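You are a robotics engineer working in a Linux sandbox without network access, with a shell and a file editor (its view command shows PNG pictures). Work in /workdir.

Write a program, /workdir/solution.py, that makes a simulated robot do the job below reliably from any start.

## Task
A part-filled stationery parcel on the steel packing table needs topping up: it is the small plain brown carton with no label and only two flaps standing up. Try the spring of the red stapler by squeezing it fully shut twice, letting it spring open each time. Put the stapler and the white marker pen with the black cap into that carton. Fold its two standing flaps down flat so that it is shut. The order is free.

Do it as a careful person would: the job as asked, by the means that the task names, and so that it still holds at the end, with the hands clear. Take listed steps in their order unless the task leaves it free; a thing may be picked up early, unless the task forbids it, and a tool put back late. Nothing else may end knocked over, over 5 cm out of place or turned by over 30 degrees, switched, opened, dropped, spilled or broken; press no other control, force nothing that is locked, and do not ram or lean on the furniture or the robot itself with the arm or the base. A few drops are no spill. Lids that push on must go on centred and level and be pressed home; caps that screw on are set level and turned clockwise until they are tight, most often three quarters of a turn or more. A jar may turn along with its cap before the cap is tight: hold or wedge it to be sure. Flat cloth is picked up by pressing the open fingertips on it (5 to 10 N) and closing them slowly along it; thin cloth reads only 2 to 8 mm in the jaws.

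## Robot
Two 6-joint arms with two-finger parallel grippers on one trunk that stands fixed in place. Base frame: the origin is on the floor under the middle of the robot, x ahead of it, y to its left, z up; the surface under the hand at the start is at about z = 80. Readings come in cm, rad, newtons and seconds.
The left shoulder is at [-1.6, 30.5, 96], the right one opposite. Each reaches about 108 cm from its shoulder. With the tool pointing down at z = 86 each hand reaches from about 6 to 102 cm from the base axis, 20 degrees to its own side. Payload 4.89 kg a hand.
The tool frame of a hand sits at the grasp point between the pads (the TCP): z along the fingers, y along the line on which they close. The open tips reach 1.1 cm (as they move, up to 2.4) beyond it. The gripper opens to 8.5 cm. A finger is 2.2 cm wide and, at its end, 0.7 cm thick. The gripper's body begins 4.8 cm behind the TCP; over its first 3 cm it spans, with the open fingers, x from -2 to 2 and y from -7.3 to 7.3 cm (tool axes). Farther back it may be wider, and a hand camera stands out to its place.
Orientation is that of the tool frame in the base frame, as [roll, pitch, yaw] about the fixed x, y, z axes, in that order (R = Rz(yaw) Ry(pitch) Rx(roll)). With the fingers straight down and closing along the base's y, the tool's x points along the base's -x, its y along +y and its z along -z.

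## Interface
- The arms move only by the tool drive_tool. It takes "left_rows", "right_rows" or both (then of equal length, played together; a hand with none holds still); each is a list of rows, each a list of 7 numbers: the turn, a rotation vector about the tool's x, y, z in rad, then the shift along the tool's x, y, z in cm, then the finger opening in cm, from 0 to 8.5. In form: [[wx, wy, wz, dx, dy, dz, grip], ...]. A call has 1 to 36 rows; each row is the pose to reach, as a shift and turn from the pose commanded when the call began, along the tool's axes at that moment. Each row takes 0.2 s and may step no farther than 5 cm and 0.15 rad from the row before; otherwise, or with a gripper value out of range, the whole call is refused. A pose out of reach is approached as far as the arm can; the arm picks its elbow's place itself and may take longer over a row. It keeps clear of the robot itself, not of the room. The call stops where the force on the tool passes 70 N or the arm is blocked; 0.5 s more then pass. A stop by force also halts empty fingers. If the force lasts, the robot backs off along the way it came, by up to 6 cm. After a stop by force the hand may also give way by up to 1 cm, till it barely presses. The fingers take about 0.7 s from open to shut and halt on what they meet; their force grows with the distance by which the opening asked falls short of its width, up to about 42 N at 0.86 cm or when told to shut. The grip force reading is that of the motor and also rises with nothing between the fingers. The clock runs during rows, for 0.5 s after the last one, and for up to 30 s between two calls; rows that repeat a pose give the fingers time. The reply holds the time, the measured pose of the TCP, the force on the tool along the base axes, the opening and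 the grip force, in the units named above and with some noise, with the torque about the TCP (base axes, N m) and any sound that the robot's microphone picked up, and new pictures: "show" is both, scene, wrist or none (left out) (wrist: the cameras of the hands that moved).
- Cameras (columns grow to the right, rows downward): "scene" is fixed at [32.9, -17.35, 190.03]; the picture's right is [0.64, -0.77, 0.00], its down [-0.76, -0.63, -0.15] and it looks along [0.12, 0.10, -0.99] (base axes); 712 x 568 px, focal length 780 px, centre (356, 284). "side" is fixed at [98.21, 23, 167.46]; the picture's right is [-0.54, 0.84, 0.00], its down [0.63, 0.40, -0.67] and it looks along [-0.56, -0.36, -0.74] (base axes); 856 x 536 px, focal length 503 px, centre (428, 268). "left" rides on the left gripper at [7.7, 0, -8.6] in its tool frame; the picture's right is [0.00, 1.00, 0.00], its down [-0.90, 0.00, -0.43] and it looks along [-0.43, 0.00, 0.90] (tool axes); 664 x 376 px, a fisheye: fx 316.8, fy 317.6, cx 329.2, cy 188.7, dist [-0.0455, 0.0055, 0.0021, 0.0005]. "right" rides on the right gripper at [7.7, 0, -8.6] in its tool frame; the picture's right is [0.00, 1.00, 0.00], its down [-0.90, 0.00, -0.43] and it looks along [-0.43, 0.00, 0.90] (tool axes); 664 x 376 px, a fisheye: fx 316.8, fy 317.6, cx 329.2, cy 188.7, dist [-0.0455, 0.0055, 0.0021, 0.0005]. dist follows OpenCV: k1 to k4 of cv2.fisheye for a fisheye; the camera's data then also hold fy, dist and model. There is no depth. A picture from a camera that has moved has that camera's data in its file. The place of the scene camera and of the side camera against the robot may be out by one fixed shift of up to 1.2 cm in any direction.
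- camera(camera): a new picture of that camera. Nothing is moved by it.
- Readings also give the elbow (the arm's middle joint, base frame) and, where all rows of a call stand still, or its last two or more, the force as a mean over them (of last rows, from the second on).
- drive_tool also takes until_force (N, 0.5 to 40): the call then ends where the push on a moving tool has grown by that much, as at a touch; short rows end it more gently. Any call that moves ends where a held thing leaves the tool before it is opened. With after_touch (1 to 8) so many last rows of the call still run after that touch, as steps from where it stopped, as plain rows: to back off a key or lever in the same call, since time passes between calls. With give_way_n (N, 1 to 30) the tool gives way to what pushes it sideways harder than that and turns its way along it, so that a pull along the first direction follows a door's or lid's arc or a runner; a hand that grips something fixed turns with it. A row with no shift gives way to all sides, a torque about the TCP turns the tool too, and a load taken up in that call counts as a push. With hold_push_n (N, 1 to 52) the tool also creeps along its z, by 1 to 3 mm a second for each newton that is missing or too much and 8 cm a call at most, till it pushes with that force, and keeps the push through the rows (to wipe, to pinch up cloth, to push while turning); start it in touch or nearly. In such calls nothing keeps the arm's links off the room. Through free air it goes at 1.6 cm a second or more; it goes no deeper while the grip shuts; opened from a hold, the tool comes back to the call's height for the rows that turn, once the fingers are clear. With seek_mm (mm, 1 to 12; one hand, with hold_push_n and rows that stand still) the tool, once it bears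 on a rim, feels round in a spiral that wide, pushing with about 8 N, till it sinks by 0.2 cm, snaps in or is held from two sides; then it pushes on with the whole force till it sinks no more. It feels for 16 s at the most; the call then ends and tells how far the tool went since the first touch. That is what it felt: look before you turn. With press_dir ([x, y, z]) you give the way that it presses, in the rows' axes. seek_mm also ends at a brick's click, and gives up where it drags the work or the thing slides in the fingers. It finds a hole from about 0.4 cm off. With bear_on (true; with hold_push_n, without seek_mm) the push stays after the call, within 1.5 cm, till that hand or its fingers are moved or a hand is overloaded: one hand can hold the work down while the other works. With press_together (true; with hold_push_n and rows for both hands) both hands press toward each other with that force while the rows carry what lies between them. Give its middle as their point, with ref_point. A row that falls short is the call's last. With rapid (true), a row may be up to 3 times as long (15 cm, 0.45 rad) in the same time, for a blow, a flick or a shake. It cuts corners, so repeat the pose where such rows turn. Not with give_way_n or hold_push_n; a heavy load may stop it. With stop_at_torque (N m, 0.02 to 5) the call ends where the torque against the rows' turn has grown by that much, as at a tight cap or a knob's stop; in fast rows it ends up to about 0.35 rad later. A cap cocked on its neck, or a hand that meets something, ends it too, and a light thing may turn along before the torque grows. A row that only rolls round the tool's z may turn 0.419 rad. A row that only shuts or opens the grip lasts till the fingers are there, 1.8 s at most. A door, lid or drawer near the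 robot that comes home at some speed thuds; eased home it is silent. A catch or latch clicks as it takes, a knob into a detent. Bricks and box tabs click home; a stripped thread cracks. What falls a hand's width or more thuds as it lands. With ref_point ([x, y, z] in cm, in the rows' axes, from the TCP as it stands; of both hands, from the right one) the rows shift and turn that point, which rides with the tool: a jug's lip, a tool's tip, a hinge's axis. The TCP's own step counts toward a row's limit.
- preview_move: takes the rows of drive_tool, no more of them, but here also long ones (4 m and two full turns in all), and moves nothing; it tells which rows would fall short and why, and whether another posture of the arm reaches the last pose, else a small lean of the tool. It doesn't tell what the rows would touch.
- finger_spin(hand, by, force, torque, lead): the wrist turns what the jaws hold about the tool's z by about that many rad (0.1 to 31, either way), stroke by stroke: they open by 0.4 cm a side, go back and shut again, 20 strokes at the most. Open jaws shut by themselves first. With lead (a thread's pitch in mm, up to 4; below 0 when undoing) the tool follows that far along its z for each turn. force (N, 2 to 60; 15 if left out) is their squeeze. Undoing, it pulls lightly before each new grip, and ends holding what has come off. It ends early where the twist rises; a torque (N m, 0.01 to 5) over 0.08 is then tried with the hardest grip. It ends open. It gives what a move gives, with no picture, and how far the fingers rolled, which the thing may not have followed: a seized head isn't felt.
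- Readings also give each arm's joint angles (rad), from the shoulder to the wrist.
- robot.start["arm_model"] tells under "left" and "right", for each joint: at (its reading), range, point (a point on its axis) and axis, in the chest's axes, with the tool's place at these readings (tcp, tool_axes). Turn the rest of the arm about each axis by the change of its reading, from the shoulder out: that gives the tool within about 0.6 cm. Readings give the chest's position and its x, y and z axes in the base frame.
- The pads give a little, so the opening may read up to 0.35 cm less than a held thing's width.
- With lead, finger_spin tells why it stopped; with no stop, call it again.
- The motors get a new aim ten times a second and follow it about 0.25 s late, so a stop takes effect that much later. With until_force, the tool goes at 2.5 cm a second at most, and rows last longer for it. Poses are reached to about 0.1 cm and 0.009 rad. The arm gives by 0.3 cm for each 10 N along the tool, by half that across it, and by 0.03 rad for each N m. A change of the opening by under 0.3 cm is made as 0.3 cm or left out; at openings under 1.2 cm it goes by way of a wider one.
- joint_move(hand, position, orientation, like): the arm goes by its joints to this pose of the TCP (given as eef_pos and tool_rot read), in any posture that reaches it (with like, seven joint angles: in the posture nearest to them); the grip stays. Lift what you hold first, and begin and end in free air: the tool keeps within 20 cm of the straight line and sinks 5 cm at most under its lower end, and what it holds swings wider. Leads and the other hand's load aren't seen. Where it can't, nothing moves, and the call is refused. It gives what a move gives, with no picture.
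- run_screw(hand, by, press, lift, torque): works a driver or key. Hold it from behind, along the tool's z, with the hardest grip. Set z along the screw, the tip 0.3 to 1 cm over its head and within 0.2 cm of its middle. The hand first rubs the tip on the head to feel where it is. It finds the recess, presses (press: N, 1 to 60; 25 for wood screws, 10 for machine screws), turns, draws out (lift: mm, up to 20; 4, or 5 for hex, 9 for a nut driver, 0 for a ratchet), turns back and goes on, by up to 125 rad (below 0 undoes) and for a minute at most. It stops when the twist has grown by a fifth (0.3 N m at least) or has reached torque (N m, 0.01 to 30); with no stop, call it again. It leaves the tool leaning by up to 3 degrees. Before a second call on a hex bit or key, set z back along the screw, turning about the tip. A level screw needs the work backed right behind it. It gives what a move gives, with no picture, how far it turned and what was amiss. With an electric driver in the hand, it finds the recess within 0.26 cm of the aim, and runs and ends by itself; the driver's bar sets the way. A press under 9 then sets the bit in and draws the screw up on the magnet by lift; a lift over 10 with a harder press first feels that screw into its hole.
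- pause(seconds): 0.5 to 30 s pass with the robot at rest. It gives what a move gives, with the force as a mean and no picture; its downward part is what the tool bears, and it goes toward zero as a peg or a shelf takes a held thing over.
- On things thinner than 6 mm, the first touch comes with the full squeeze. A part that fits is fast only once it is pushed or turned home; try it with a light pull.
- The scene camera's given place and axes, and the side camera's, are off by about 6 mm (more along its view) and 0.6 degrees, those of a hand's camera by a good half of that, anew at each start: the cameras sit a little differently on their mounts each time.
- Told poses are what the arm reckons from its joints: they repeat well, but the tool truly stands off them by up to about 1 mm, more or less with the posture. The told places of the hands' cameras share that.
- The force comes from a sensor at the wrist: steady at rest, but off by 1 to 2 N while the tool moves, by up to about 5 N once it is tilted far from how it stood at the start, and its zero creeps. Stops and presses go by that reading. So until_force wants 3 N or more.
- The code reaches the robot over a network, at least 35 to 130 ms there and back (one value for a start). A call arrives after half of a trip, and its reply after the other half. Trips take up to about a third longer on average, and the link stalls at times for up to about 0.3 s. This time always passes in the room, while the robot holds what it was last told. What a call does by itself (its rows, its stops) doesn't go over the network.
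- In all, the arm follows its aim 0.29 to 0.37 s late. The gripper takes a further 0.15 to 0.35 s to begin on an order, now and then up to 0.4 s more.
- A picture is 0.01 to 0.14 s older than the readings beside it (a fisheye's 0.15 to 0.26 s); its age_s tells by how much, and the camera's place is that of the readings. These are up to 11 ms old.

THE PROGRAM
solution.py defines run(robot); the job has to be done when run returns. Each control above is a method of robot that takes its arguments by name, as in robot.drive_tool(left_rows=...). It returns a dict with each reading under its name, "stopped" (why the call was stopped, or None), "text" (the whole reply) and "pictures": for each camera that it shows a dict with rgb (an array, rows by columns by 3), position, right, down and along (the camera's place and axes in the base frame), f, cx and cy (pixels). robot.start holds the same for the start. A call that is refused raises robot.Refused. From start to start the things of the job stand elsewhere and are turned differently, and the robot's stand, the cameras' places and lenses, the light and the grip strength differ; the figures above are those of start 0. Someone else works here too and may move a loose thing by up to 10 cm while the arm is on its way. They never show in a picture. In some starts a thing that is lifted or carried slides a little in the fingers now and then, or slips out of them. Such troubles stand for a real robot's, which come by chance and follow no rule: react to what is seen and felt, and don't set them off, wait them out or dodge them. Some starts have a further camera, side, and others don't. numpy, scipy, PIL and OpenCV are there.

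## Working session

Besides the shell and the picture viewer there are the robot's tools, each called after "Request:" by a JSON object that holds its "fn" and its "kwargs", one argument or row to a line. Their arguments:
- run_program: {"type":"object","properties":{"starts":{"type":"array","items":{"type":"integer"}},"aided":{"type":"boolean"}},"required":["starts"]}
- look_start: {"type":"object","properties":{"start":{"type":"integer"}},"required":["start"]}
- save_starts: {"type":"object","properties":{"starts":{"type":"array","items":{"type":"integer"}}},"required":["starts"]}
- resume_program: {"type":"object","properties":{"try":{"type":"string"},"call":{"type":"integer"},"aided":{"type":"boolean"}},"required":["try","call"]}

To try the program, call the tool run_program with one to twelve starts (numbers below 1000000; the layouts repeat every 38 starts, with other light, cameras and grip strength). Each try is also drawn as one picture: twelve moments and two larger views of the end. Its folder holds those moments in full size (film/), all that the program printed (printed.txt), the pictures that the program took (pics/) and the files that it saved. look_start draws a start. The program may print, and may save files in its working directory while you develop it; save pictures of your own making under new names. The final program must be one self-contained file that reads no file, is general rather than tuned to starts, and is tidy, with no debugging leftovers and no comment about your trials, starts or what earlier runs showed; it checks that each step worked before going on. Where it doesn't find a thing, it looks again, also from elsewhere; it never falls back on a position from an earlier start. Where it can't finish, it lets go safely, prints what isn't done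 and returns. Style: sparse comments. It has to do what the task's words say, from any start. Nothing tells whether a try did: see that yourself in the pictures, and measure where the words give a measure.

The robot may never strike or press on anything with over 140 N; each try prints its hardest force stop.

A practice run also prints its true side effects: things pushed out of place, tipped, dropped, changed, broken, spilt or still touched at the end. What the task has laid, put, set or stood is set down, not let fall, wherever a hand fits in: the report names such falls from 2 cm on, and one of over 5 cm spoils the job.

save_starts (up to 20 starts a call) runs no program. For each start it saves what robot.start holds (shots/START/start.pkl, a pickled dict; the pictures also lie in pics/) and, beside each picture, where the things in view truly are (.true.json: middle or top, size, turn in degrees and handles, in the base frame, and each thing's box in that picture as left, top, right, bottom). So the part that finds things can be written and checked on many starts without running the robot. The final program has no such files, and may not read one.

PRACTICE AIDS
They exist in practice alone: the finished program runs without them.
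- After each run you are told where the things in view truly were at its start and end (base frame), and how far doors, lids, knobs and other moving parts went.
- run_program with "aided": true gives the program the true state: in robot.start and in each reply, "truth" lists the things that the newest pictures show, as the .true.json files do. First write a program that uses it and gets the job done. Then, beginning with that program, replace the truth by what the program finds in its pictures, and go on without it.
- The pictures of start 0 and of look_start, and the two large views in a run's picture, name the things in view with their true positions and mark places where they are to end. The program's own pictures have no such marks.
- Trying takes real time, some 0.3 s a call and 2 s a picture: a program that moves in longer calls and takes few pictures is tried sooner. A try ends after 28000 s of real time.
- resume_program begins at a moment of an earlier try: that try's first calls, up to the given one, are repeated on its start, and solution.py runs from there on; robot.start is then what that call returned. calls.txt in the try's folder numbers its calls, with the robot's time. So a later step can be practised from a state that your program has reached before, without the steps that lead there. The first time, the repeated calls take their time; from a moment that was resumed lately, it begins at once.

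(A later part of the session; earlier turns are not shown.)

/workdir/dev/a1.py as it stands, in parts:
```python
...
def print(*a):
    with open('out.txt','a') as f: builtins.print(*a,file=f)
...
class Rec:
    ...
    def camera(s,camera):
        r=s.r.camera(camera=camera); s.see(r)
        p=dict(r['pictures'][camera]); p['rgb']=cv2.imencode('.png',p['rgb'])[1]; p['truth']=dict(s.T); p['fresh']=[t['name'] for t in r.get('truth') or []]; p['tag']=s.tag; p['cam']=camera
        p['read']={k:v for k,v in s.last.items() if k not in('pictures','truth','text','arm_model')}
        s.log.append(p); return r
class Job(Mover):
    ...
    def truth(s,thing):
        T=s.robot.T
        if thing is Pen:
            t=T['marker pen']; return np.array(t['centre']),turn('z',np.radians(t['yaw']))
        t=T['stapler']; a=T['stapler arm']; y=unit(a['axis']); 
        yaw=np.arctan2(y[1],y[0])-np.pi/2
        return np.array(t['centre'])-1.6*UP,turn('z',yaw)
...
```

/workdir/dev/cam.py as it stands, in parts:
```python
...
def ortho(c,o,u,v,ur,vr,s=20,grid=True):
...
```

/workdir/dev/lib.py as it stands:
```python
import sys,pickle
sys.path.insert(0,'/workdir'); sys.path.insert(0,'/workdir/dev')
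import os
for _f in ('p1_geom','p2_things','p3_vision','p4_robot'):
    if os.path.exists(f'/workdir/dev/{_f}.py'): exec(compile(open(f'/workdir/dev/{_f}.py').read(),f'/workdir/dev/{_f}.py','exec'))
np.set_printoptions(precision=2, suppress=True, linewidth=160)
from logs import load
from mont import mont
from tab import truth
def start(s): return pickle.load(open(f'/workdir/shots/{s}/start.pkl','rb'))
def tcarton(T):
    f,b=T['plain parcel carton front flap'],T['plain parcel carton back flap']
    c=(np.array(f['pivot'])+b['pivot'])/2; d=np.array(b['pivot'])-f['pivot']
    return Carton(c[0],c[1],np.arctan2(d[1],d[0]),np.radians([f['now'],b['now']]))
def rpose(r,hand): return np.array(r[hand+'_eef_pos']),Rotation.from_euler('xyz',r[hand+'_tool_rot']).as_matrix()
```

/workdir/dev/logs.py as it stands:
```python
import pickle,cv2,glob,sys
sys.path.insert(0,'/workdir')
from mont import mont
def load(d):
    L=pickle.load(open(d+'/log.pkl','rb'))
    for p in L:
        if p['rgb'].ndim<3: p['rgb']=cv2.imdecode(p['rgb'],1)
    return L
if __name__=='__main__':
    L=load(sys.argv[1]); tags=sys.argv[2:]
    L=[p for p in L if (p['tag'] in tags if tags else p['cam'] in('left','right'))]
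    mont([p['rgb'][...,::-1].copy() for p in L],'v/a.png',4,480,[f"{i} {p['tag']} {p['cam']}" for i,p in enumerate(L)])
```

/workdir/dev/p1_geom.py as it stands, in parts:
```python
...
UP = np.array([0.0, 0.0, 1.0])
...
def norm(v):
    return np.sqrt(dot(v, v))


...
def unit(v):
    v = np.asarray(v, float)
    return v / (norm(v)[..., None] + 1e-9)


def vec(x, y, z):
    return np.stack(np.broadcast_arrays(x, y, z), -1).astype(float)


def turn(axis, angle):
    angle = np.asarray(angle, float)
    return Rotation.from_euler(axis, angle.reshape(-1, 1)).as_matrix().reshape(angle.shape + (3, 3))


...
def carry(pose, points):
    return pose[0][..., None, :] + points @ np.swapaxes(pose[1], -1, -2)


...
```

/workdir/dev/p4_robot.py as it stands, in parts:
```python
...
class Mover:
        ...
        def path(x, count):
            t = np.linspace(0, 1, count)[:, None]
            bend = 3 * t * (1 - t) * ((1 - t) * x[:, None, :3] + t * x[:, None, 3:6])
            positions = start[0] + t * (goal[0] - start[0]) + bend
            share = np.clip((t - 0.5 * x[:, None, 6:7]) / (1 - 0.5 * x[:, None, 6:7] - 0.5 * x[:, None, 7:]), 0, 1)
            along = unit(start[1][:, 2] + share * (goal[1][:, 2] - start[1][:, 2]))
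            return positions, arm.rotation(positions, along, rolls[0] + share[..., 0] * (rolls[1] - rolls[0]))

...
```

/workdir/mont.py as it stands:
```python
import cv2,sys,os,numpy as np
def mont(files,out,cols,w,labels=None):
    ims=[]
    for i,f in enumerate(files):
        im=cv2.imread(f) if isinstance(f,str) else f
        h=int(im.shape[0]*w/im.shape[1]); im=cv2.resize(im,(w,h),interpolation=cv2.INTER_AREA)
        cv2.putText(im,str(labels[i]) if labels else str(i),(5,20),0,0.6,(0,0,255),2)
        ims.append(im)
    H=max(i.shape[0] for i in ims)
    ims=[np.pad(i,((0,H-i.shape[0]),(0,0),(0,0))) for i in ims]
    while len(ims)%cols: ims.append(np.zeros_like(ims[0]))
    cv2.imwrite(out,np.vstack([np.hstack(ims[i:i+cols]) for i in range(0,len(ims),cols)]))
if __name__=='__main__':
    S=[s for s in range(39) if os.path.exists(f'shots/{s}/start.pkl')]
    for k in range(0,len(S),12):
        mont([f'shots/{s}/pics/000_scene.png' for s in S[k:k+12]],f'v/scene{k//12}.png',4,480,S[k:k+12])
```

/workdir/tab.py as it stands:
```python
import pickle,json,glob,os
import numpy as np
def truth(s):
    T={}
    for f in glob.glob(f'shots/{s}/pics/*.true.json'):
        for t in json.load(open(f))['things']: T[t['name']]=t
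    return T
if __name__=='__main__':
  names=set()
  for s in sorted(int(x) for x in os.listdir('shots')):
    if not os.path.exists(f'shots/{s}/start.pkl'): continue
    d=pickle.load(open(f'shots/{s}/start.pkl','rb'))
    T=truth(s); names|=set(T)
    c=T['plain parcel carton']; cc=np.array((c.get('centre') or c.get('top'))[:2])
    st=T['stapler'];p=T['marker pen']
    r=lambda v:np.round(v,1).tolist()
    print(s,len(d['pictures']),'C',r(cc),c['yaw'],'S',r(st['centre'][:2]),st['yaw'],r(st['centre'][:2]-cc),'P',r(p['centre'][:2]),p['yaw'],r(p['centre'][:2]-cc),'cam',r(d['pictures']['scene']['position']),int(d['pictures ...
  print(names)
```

View /workdir/v/a.png

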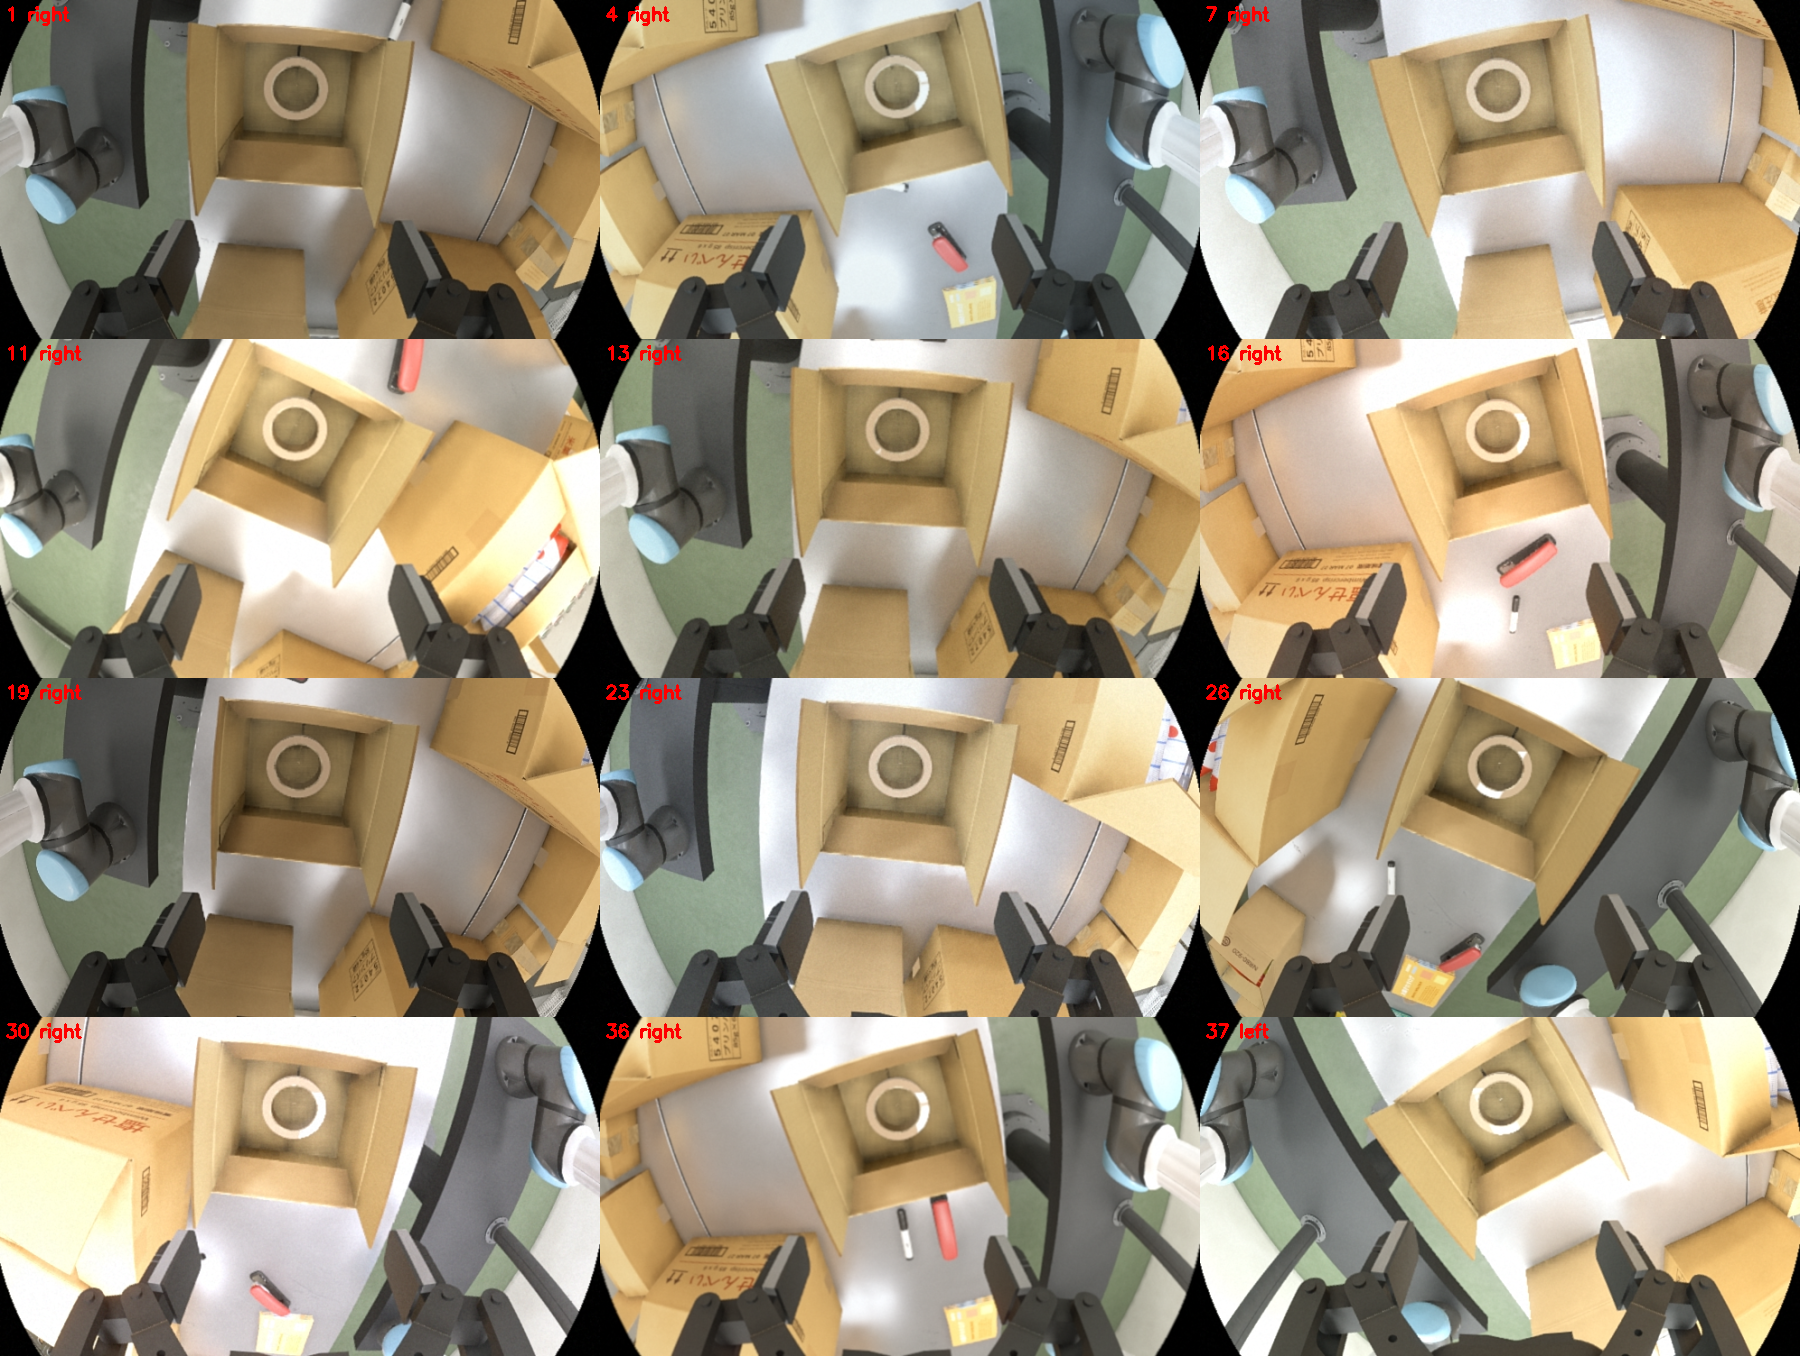

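```bash
cd /workdir && python3 - <<'E'
import sys; sys.path.insert(0,'dev')
from lib import *
ims=[];lab=[]
for s in (11,30):
    L=load(f'runs/006_start{s}')
    for p in L:
        if p['tag'] in('pre','near','held','after'):
            ims.append(p['rgb'][...,::-1].copy()); lab.append(f'{s} {p["tag"]}')
mont(ims,'v/a.png',5,400,lab)
E
```

```text
(no output)
```

View /workdir/v/a.png

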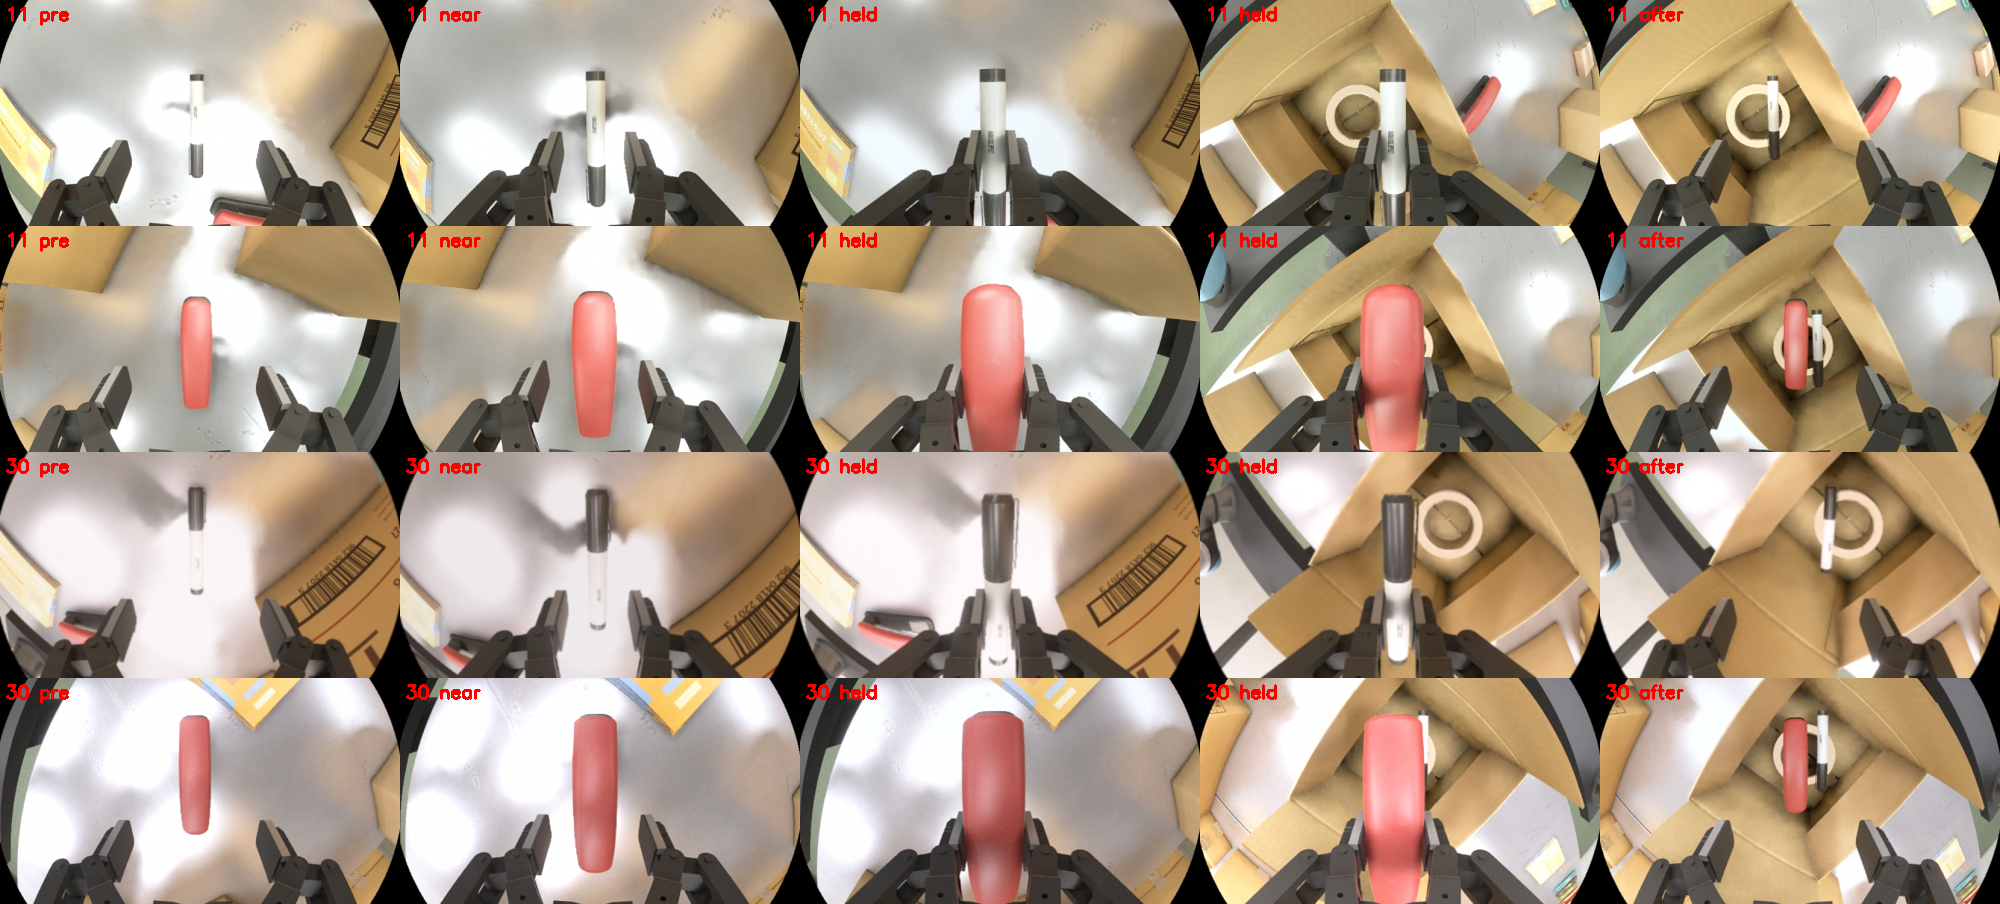

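```bash
cd /workdir && python3 - <<'E'
import sys; sys.path.insert(0,'dev')
from lib import *
A={}
for s in [i for i in range(39) if i!=6]:
    T=truth(s); c=T['plain parcel carton']; cc=np.array((c.get('centre') or c.get('top'))[:2])
    for k,v in T.items():
        p=v.get('centre') or v.get('top')
        if p and k not in A and 'flap' not in k: A[k]=(np.round(np.array(p)-[*cc,0]).astype(int).tolist(),v.get('size'))
for s in (1,11,26,37,36):
    L=load(f'runs/006_start{s}'); T=truth(s); c=T['plain parcel carton']; cc=np.array((c.get('centre') or c.get('top'))[:2])
    for k,v in L[-1]['truth'].items():
        p=v.get('centre') or v.get('top')
        if p and k not in A and 'flap' not in k: A[k]=(np.round(np.array(p)-[*cc,0]).astype(int).tolist(),v.get('size'))
print(A)
E
ls runs/003_start0 runs/003_start0/pics runs/004_start0/pics
```

```text
{'stapler arm': ([-5, 23, 84], None), 'stapler': ([-6, 22, 82], [15.0, 3.8, 3.2]), 'plain parcel carton': ([0, 0, 81], [18.2, 18.4]), 'marker pen': ([6, 39, 81], [13.5, 2.0, 1.8]), 'brown tape roll': ([0, 0, 83], [10.7, 10.7, 5.0]), 'rice cracker bag': ([36, 1, 93], [25.0, 6.8, 24.3]), 'rice cracker case': ([46, 24, 94], [27.6, 41.0, 28.0]), 'snack catalogue': ([-10, 66, 81], [21.0, 14.8, 0.4]), 'half packed parcel carton': ([40, 67, 90], [18.0, 19.6, 20.2]), 'long parcel carton': ([-2, -47, 90], [18.0, 20.8, 20.2]), 'chilli cracker bag': ([37, 60, 99], [13.0, 4.5, 18.0])}
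runs/003_start0:
calls.txt
film
film.png
log.pkl
pics
printed.txt
solution.py

runs/003_start0/pics:
000_left.json
000_left.png
000_right.json
000_right.png
000_scene.json
000_scene.png
000_side.json
000_side.png
001_left.json
001_left.png
003_left.json
003_left.png
006_left.json
006_left.png
008_left.json
008_left.png
009_side.json
009_side.png
010_scene.json
010_scene.png
012_left.json
012_left.png
016_side.json
016_side.png
018_side.json
018_side.png
020_side.json
020_side.png
023_side.json
023_side.png
025_side.json
025_side.png
027_side.json
027_side.png
029_side.json
029_side.png
032_side.json
032_side.png
034_side.json
034_side.png
036_side.json
036_side.png
038_side.json
038_side.png
041_side.json
041_side.png
043_side.json
043_side.png
045_side.json
045_side.png
047_side.json
047_side.png
059_side.json
059_side.png
066_side.json
066_side.png
069_side.json
069_side.png
072_side.json
072_side.png
083_side.json
083_side.png
085_side.json
085_side.png
088_side.json
088_side.png
096_side.json
096_side.png
098_side.json
098_side.png
101_side.json
101_side.png
110_side.json
110_side.png
112_side.json
112_side.png
115_side.json
115_side.png
125_side.json
125_side.png
127_side.json
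127_side.png
130_side.json
130_side.png
141_side.json
141_side.png
143_side.json
143_side.png
146_side.json
146_side.png
150_right.json
150_right.png

runs/004_start0/pics:
000_left.json
000_left.png
000_right.json
000_right.png
000_scene.json
000_scene.png
000_side.json
000_side.png
006_right.json
006_right.png
007_side.json
007_side.png
009_right.json
009_right.png
012_right.json
012_right.png
014_right.json
014_right.png
017_right.json
017_right.png
018_side.json
018_side.png
020_right.json
020_right.png
022_right.json
022_right.png
025_right.json
025_right.png
027_right.json
027_right.png
028_side.json
028_side.png
030_right.json
030_right.png
033_right.json
033_right.png
035_right.json
035_right.png
041_left.json
041_left.png
042_side.json
042_side.png
044_side.json
044_side.png
046_left.json
046_left.png
049_right.json
049_right.png
051_right.json
051_right.png
054_right.json
054_right.png
056_right.json
056_right.png
```

```bash
cd /workdir && python3 - <<'E'
import sys,json; sys.path.insert(0,'dev')
from lib import *
from cam import ortho
T=truth(0); t=T['stapler']; a=T['stapler arm']; y=unit(a['axis']); yaw=np.arctan2(y[1],y[0])-np.pi/2
o=np.array(t['centre'])-1.6*UP; X=vec(np.cos(yaw),np.sin(yaw),0); Y=np.cross(UP,X)
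import glob
C=[]
for f in sorted(glob.glob('runs/004_start0/pics/*_right.png')+glob.glob('runs/004_start0/pics/*_left.png')):
    c=json.load(open(f[:-3]+'json')); c={k:(np.array(v) if isinstance(v,list) else v) for k,v in c.items()}; c['rgb']=cv2.imread(f)[...,::-1]
    d=c['position']-o; print(f[-13:],np.array([d@X,d@Y,d[2]])); C.append((c,d))
ims=[]
for c,d in sorted(C,key=lambda e:abs(e[1][2]/ (abs(e[1]@Y)+1e-3)))[:2]:
    s=np.sign(d@Y); ims.append(ortho(c,o+s*1.6*Y,X,-UP,(-9,9),(-7,1),50))
cv2.imwrite('v/a.png',np.vstack(ims))
E
```

```text
/000_left.png [  7.53 -17.95  51.21]
000_right.png [39.6  -3.71 59.18]
006_right.png [27.17  8.16 48.84]
009_right.png [27.17  8.16 48.84]
012_right.png [27.17  8.16 48.84]
014_right.png [27.17  8.16 48.84]
017_right.png [27.17  8.16 48.84]
020_right.png [27.17  8.16 48.84]
022_right.png [27.17  8.16 48.84]
025_right.png [27.17  8.16 48.84]
027_right.png [27.17  8.16 48.84]
030_right.png [27.17  8.16 48.84]
033_right.png [27.17  8.16 48.84]
035_right.png [27.17  8.16 48.84]
/041_left.png [ 4.1  -0.05 11.25]
/046_left.png [ 4.17 -0.04 23.6 ]
049_right.png [27.16  8.16 48.84]
051_right.png [27.16  8.16 48.84]
054_right.png [27.16  8.16 48.84]
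056_right.png [27.17  8.16 48.84]
```

View /workdir/v/a.png

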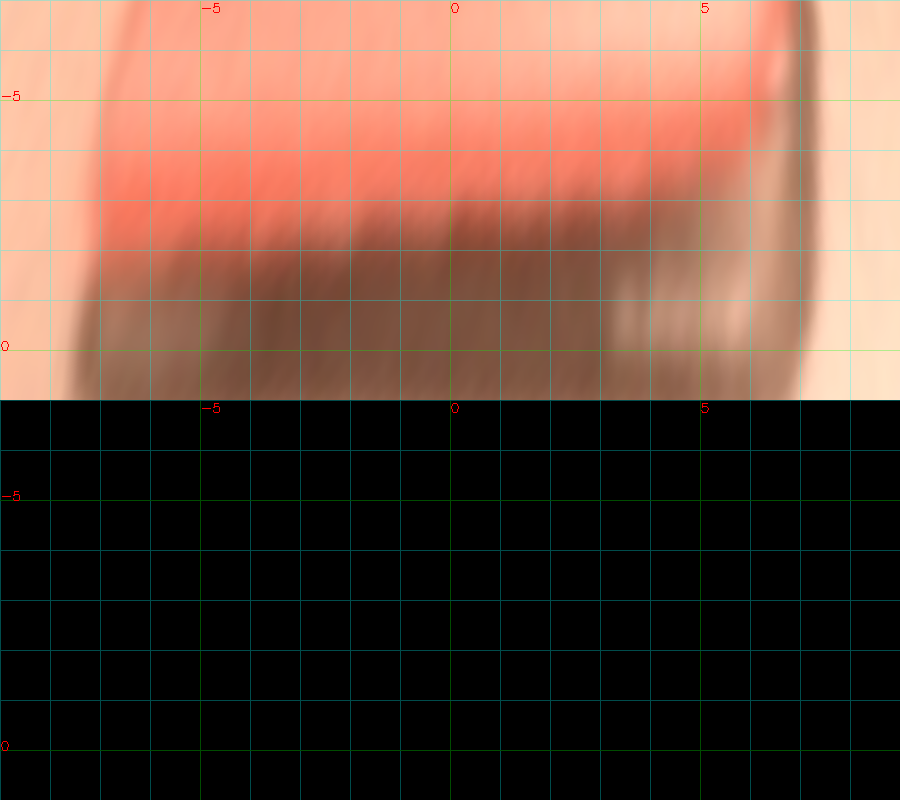

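```bash
cd /workdir && python3 - <<'E'
import sys; sys.path.insert(0,'dev')
from lib import *
import collections
K=collections.Counter(); Z=[]
for s in [i for i in range(39) if i!=6]:
    st=start(s)
    for n,p in st['pictures'].items(): K[(n,p.get('model'),p['rgb'].shape,'dist' in p)]+=1
    Z.append([*st['left_eef_pos'],*st['right_eef_pos'],*st['pictures']['scene']['position']])
print(K); Z=np.array(Z); print(Z.min(0),Z.max(0)); print(np.sort(Z[:,2])[:8],np.sort(Z[:,5])[:8]); print(start(19)['left_eef_pos'],start(19)['right_eef_pos'], {k:type(v).__name__ for k,v in st['pictures']['left'].items()})
E
cat > dev/p3_vision.py <<'E'

# ---------------------------------------------------------------- seeing

class View:
    """A picture with its camera. Colours are kept as logarithms, so contrasts do not depend on the light."""

    def __init__(self, picture):
        self.position = np.array(picture["position"], float)
        self.axes = np.array([picture[key] for key in ("right", "down", "along")], float)
        self.focal = np.array([picture["f"], picture.get("fy", picture["f"])])
        self.centre = np.array([picture["cx"], picture["cy"]])
        self.fisheye = picture.get("dist")
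        red, green, blue = np.log(cv2.GaussianBlur(picture["rgb"].astype(np.float32), (0, 0), 0.7) + 12).transpose(2, 0, 1)
        self.light, self.brown, self.red = (red + green + blue) / 3, red - blue, red + blue - 2 * green
        self.size = np.array(self.light.shape[::-1])

    def project(self, points):
        local = (points - self.position) @ self.axes.T
        flat, depth = local[..., :2], local[..., 2]
        if self.fisheye is None:
            return self.centre + self.focal * flat / np.maximum(depth, 0.1)[..., None]
        radius = norm(flat) + 1e-9
        angle = np.arctan2(radius, depth)
        bent = angle * np.polyval([*self.fisheye[::-1], 1], np.minimum(angle, 1.5) ** 2)
        return self.centre + self.focal * flat * (bent / radius)[..., None]

    def rays(self, pixels):
        flat = (pixels - self.centre) / self.focal
        if self.fisheye is not None:
            angles = np.linspace(0, 1.5, 100)
            angle = np.interp(norm(flat), angles * np.polyval([*self.fisheye[::-1], 1], angles ** 2), angles)
            flat = unit(flat) * np.tan(angle)[..., None]
        return unit(vec(flat[..., 0], flat[..., 1], 1) @ self.axes)

    def on_plane(self, pixels, height):
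        rays = self.rays(pixels)
        return self.position + rays * ((height - self.position[2]) / np.minimum(rays[..., 2], -0.01))[..., None]

    def sample(self, image, pixels):
        """The image's values at these pixels; NaN outside it."""
        flat = pixels.reshape(-1, 2).astype(np.float32)
        grid = np.resize(flat, (len(flat) // 1000 + 1, 1000, 2))
        values = cv2.remap(image, grid, None, cv2.INTER_LINEAR, borderValue=[np.nan] * 4)
        return values.reshape(-1, *image.shape[2:])[:len(flat)].reshape(pixels.shape[:-1] + image.shape[2:])


DIRECTIONS = turn("z", np.linspace(0, 2 * np.pi, 32, endpoint=False))[:, :2, 0]


def red_blobs(view):
    """The outline of each red patch."""
    mask = cv2.morphologyEx((view.red > 0.24).astype(np.uint8), cv2.MORPH_OPEN, np.ones((3, 3)))
    contours = cv2.findContours(mask, cv2.RETR_EXTERNAL, cv2.CHAIN_APPROX_SIMPLE)[0]
    return [c[:, 0].astype(float) for c in contours if cv2.contourArea(c) > 120]
E
cat > dev/v1.py <<'E'
import sys; sys.path.insert(0,'/workdir/dev')
from lib import *
RUNS=[f'runs/006_start{s}' for s in (1,4,7,11,13,16,19,23,26,30,36,37)]+['runs/005_start0']
def tstapler(T):
    t=T['stapler']; a=T['stapler arm']; y=unit(a['axis']); yaw=np.arctan2(y[1],y[0])-np.pi/2
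    return np.array(t['centre'])-1.6*UP,turn('z',yaw)
if __name__=='__main__':
  D=[];ims=[]
  for ri,r in enumerate(RUNS):
    for p in load(r):
        if p['cam']=='scene' or 'stapler' not in p['fresh'] or p['tag'] not in('carton','pre','near','held','after'): continue
        pose=tstapler(p['truth'])
        if pose[0][2]>80.3: continue
        v=View(p); box=carry(pose,np.array([[x,y,z] for x in(-7.5,7) for y in(-1.9,1.9) for z in(1.5,5.6)])); px=v.project(box)
        if (px<3).any() or (px>v.size-3).any(): continue
        B=red_blobs(v)
        if not B: continue
        c=px.mean(0); b=min(B,key=lambda b:norm(b.mean(0)-c))
        if norm(b.mean(0)-c)>40: continue
        im=p['rgb'][...,::-1].copy(); cv2.polylines(im,[cv2.convexHull(b.astype(np.int32))],True,(0,255,0),1)
        h=int(max(np.ptp(px,axis=0))/2+15); im=cv2.getRectSubPix(im,(2*h,2*h),tuple(c))
        ims.append(cv2.resize(im,(150,150))); v.light=v.brown=v.red=None
        D.append((ri,p['cam'],pose,v,b))
  print(len(D)); mont(ims,'v/a.png',12,150,[str(i) for i in range(len(ims))])
  pickle.dump([(a,b,c,v.__dict__,e) for a,b,c,v,e in D],open('v/st.pkl','wb'))
E
python3 dev/v1.py
```

```text
Counter({('scene', None, (568, 712, 3), False): 38, ('right', 'fisheye', (376, 664, 3), True): 38, ('left', 'fisheye', (376, 664, 3), True): 38, ('side', None, (536, 856, 3), False): 38})
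[ 33.94  -7.29 119.24  31.93 -54.07 119.29   6.78 -41.34 184.81] [ 52.51  43.55 129.59  52.79  -2.02 132.07  76.6   29.91 229.62]
[119.24 119.29 119.29 119.3  119.3  119.31 119.33 121.35] [119.29 119.3  119.31 119.32 119.33 121.32 121.82 122.02]
[38.32, 6.05, 121.42] [44.49, -34.09, 125.1] {'position': 'ndarray', 'right': 'ndarray', 'down': 'ndarray', 'along': 'ndarray', 'f': 'float', 'cx': 'float', 'cy': 'float', 'fy': 'float', 'dist': 'ndarray', 'model': 'str', 'age_s': 'float', 'rgb': 'ndarray'}
64
```

View /workdir/v/a.png

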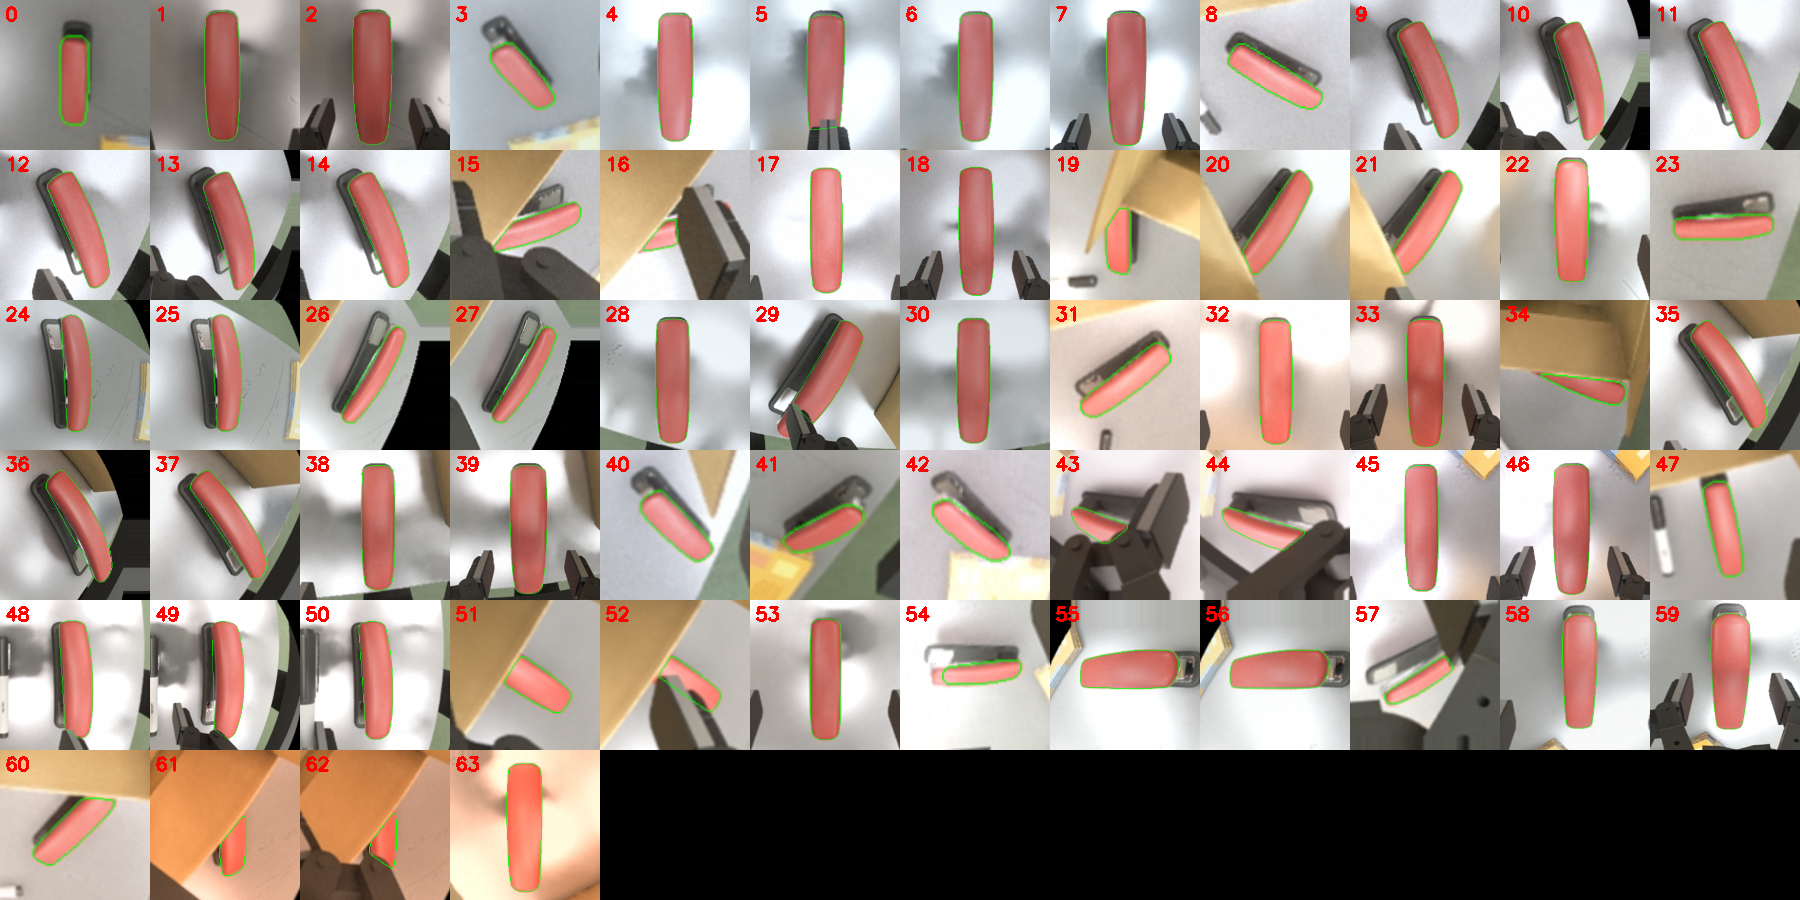

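```bash
cd /workdir && cat > dev/v2.py <<'E'
import sys; sys.path.insert(0,'/workdir/dev')
from lib import *
D=pickle.load(open('v/st.pkl','rb')); bad={5,15,16,19,20,21,29,34,43,44,51,52,54,57,60,61,62,49}
O=[];keys={}
for i,(ri,cam,pose,vd,b) in enumerate(D):
    if i in bad: continue
    v=View.__new__(View); v.__dict__=vd
    r=v.rays(b); m=unit(unit(r.min(0)+r.max(0))); u=unit(np.cross(m,v.axes[0])); d=DIRECTIONS@np.array([u,np.cross(m,u)])
    h=(r@d.T/(r@m)[:,None]).max(0)+0.5/v.focal[0]
    O.append((keys.setdefault((ri,cam),len(keys)),pose,v,m,d,h))
P0=np.array([[-7.2,1.2,1.8],[-7,1.2,3.6],[-6.3,1.65,1.8],[-5.5,1.5,3.9],[-2,1.1,4.9],[0,1.75,2.6],[0,1.7,4.4],[2.5,1.0,5.6],[5,1.7,3.4],[5,1.65,4.8],[5.8,0.9,5.5],[6.5,1.0,3.6],[6.5,1.0,4.9]])
def res(x):
    P=x[:P0.size].reshape(-1,3); off=x[P0.size:].reshape(-1,3); Q=np.vstack([P,P*[1,-1,1]]); out=[]
    for k,pose,v,m,d,h in O:
        W=carry(pose,Q)-v.position-off[k]@v.axes; rng=(W@m).mean()
        out.append(((W@d.T/(W@m)[:,None]).max(0)-h)*rng/(0.04+rng/400))
    return np.r_[np.concatenate(out),(P-P0).ravel()/0.3,off.ravel()/0.1]
x0=np.r_[P0.ravel(),np.zeros(3*len(keys))]
s=least_squares(res,x0,loss='soft_l1',max_nfev=40)
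print(s.x[:P0.size].reshape(-1,3).round(2).tolist()); print(s.x[P0.size:].reshape(-1,3).T)
r=res(s.x)[:len(O)*32].reshape(-1,32); print(np.sqrt((r**2).mean(1)))
E
python3 dev/v2.py
```

```text
[[-7.18, 0.83, 3.14], [-6.95, 1.32, 3.81], [-6.65, 1.65, 3.03], [-5.84, 1.68, 3.98], [-2.01, 1.1, 4.95], [-0.07, 1.5, 2.93], [0.14, 1.81, 5.09], [2.49, 1.0, 5.65], [4.95, 1.22, 3.68], [6.12, 1.57, 5.29], [5.85, 0.91, 5.96], [6.53, 1.18, 4.36], [6.84, 0.75, 5.36]]
[[ 0.01  0.29 -0.08 -0.15  0.36  0.35  0.21 -0.06 -0.35 -0.1   0.07  0.33 -0.03 -0.49  0.01]
 [-0.18  0.36  0.25 -0.14  0.37  0.13 -0.01 -0.29  0.25  0.15 -0.06  0.15 -0.06  0.49  0.16]
 [ 0.12  0.33  0.14  0.13  0.27 -0.02 -0.55 -0.16 -0.3  -0.01  0.01  0.01 -0.83 -0.55  0.29]]
[0.73 0.59 0.61 1.53 0.47 0.48 1.02 1.69 0.48 0.71 0.97 0.46 0.64 0.4  0.47 0.6  0.56 0.4  0.5  0.51 0.68 0.57 0.6  0.64 0.69 0.45 0.6  0.76 0.58 0.8  0.55
 0.93 0.71 0.46 1.65 0.59 0.42 0.92 2.02 0.54 0.54 0.75 0.78 0.59 0.62 0.4 ]
```

```bash
cd /workdir && grep -n -i -E "press|touch|squeez|arm" runs/004_start0/printed.txt | cut -c1-170 | head -30; sed -n 1,200p dev/e2.py | grep -n -A22 -i "press" | head -60
```

```text
24:{'name': 'stapler', 'centre': [50.2, 3.0, 81.6], 'size': [15.0, 3.8, 3.2], 'yaw': 63.0, 'tilt': 0, 'foot_top_z': [80.0, 83.2]} {'name': 'stapler arm', 'centre': [50.3,
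47:{'name': 'stapler', 'centre': [41.4, 10.0, 124.7], 'size': [15.0, 3.8, 3.2], 'yaw': 0.0, 'tilt': 1, 'foot_top_z': [123.0, 126.4]} {'name': 'stapler arm', 'centre': [41
48:{'name': 'stapler', 'centre': [42.5, 7.5, 124.7], 'size': [15.0, 3.8, 3.2], 'yaw': 45.0, 'tilt': 1, 'foot_top_z': [123.0, 126.4]} {'name': 'stapler arm', 'centre': [42
49:{'name': 'stapler', 'centre': [45.0, 6.4, 124.8], 'size': [15.0, 3.8, 3.2], 'yaw': 90.0, 'tilt': 1, 'foot_top_z': [123.0, 126.5]} {'name': 'stapler arm', 'centre': [45
50:{'name': 'stapler', 'centre': [48.1, 8.4, 124.7], 'size': [15.0, 3.8, 3.2], 'yaw': 152.0, 'tilt': 0, 'foot_top_z': [123.0, 126.3]} {'name': 'stapler arm', 'centre': [4
```

```bash
cd /workdir && sed -n 1,46p runs/004_start0/printed.txt | cut -c1-190; sed -n 1,45p dev/e2.py | cut -c1-200
```

```text
[-0.211, -0.232, 0.0, 1.567, 0.827, 0.417, -2.114]
t: 47.4
left_eef_pos: [51.75, 6.13, 82.54]
left_tool_rot: [3.138, 0.001, -2.037]
left_contact_force: [0.0, -0.6, 0.2]
left_mean force: [0.11, -0.42, 0.14]
left_torque: [-0.03, -0.02, -0.01]
left_finger_gap: 3.82
left_gripper_force: 42.1
left_joint angles: [0.433, 0.454, 0.0, 1.89, 2.34, 1.574, 1.539]
left_elbow: [22.6, 33.51, 134.2]
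right_eef_pos: [45.02, -14.0, 133.03]
right_tool_rot: [3.122, 1.21, -1.588]
right_contact_force: [-0.1, 0.2, 0.4]
right_mean force: [-0.01, 0.21, 0.18]
right_torque: [-0.07, -0.03, -0.01]
right_finger_gap: 8.53
right_gripper_force: 0.0
right_joint angles: [-0.211, -0.23, 0.0, 1.567, 0.824, 0.419, -2.114]
right_elbow: [-3.41, -39.31, 137.41]
left joints allow a turn about the tool's z of: [4.538, -1.396]
chest position: [0.01, -0.01, 95.99]
chest axes: [[1.0, 0.0, 0.0], [0.0, 1.0, 0.0], [0.0, 0.0, 1.0]]
{'name': 'stapler', 'centre': [50.2, 3.0, 81.6], 'size': [15.0, 3.8, 3.2], 'yaw': 63.0, 'tilt': 0, 'foot_top_z': [80.0, 83.2]} {'name': 'stapler arm', 'centre': [50.3, 3.1, 84.1], 'handles':
t: 49.6
left_eef_pos: [51.75, 6.14, 95.0]
left_tool_rot: [3.141, 0.003, -2.035]
left_contact_force: [0.5, 0.3, -2.5]
left_mean force: [0.01, 0.23, -2.24]
left_torque: [0.0, 0.05, -0.01]
left_finger_gap: 3.82
left_gripper_force: 41.9
left_joint angles: [0.435, 0.278, 0.0, 1.763, 2.039, 1.574, 1.541]
left_elbow: [16.22, 36.49, 136.89]
right_eef_pos: [45.02, -14.0, 133.02]
right_tool_rot: [3.122, 1.21, -1.588]
right_contact_force: [-0.3, -0.2, 0.4]
right_mean force: [-0.23, 0.01, 0.18]
right_torque: [-0.05, -0.05, -0.03]
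right_finger_gap: 8.53
right_gripper_force: 0.0
right_joint angles: [-0.211, -0.23, 0.0, 1.567, 0.824, 0.419, -2.114]
right_elbow: [-3.41, -39.31, 137.41]
left joints allow a turn about the tool's z of: [4.538, -1.396]
chest position: [0.01, -0.01, 95.99]
chest axes: [[1.0, 0.0, 0.0], [0.0, 1.0, 0.0], [0.0, 0.0, 1.0]]
def run(robot):
    b=B(robot)
    a=b.T['stapler arm']; st=b.T['stapler']
    hp=np.array(a['handles'][0]); c=np.array(st['centre']); nose=unit((hp-c)*[1,1,0])
    P=np.array([45,12,118.])
    b.go('left',P,DOWN)
    # right camera looks along +y
    tilt=np.radians(75)
    Rr=frame([0,0,1.],[0,np.sin(tilt+0.45),-np.cos(tilt+0.45)]) 
    Rr=frame([0,0,-1.],[0,np.sin(tilt-0.1),-np.cos(tilt-0.1)])
    r=b.go('right',[45,-14,130],frame([0,-1,0],[0,0,-1]))
    r=b.go('right',[45,-14,133],Rr)
    print(b.last['right_joint angles'])
    for ang in (0,90,180):
        for g in (8.5,3.8,1.8,0):
            b.go('left',P,Rz(np.radians(ang))@DOWN,g=g,hold=5); b.cam('right','hand')
            if g==8.5: b.cam('side')
    b.go('left',P,DOWN,g=7)
    x=nose if nose[0]<0 else -nose
    R=frame(x,[0,0,-1])
    q=c-nose*3.5
    b.go('left',[q[0],q[1],95],R)
    b.go('left',[q[0],q[1],82.5],R,step=1.5,hold=2); b.cam('left');b.cam('side')
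    r=b.go('left',[q[0],q[1],82.5],R,g=0,hold=5); print(r['text']); b.cam('side'); print(b.T['stapler'],b.T['stapler arm'])
    b.go('left',[q[0],q[1],95],R,hold=3); print(b.last['text']); b.cam('left')
    for ang in (0,45,90,180):
        b.go('left',P+[0,-2,8],Rz(np.radians(ang))@DOWN,hold=3); b.cam('right','stapler'); print(b.T['stapler'],b.T['stapler arm'],b.F('left'))
    b.go('left',P+[0,-2,8],DOWN)
    b.go('left',[q[0],q[1],95],R)
    b.go('left',[q[0],q[1],82.5],R,step=1.5,hold=2)
    b.go('left',None,None,g=7,hold=3)
    b.go('left',[q[0],q[1],100],R)
    b.save()
```

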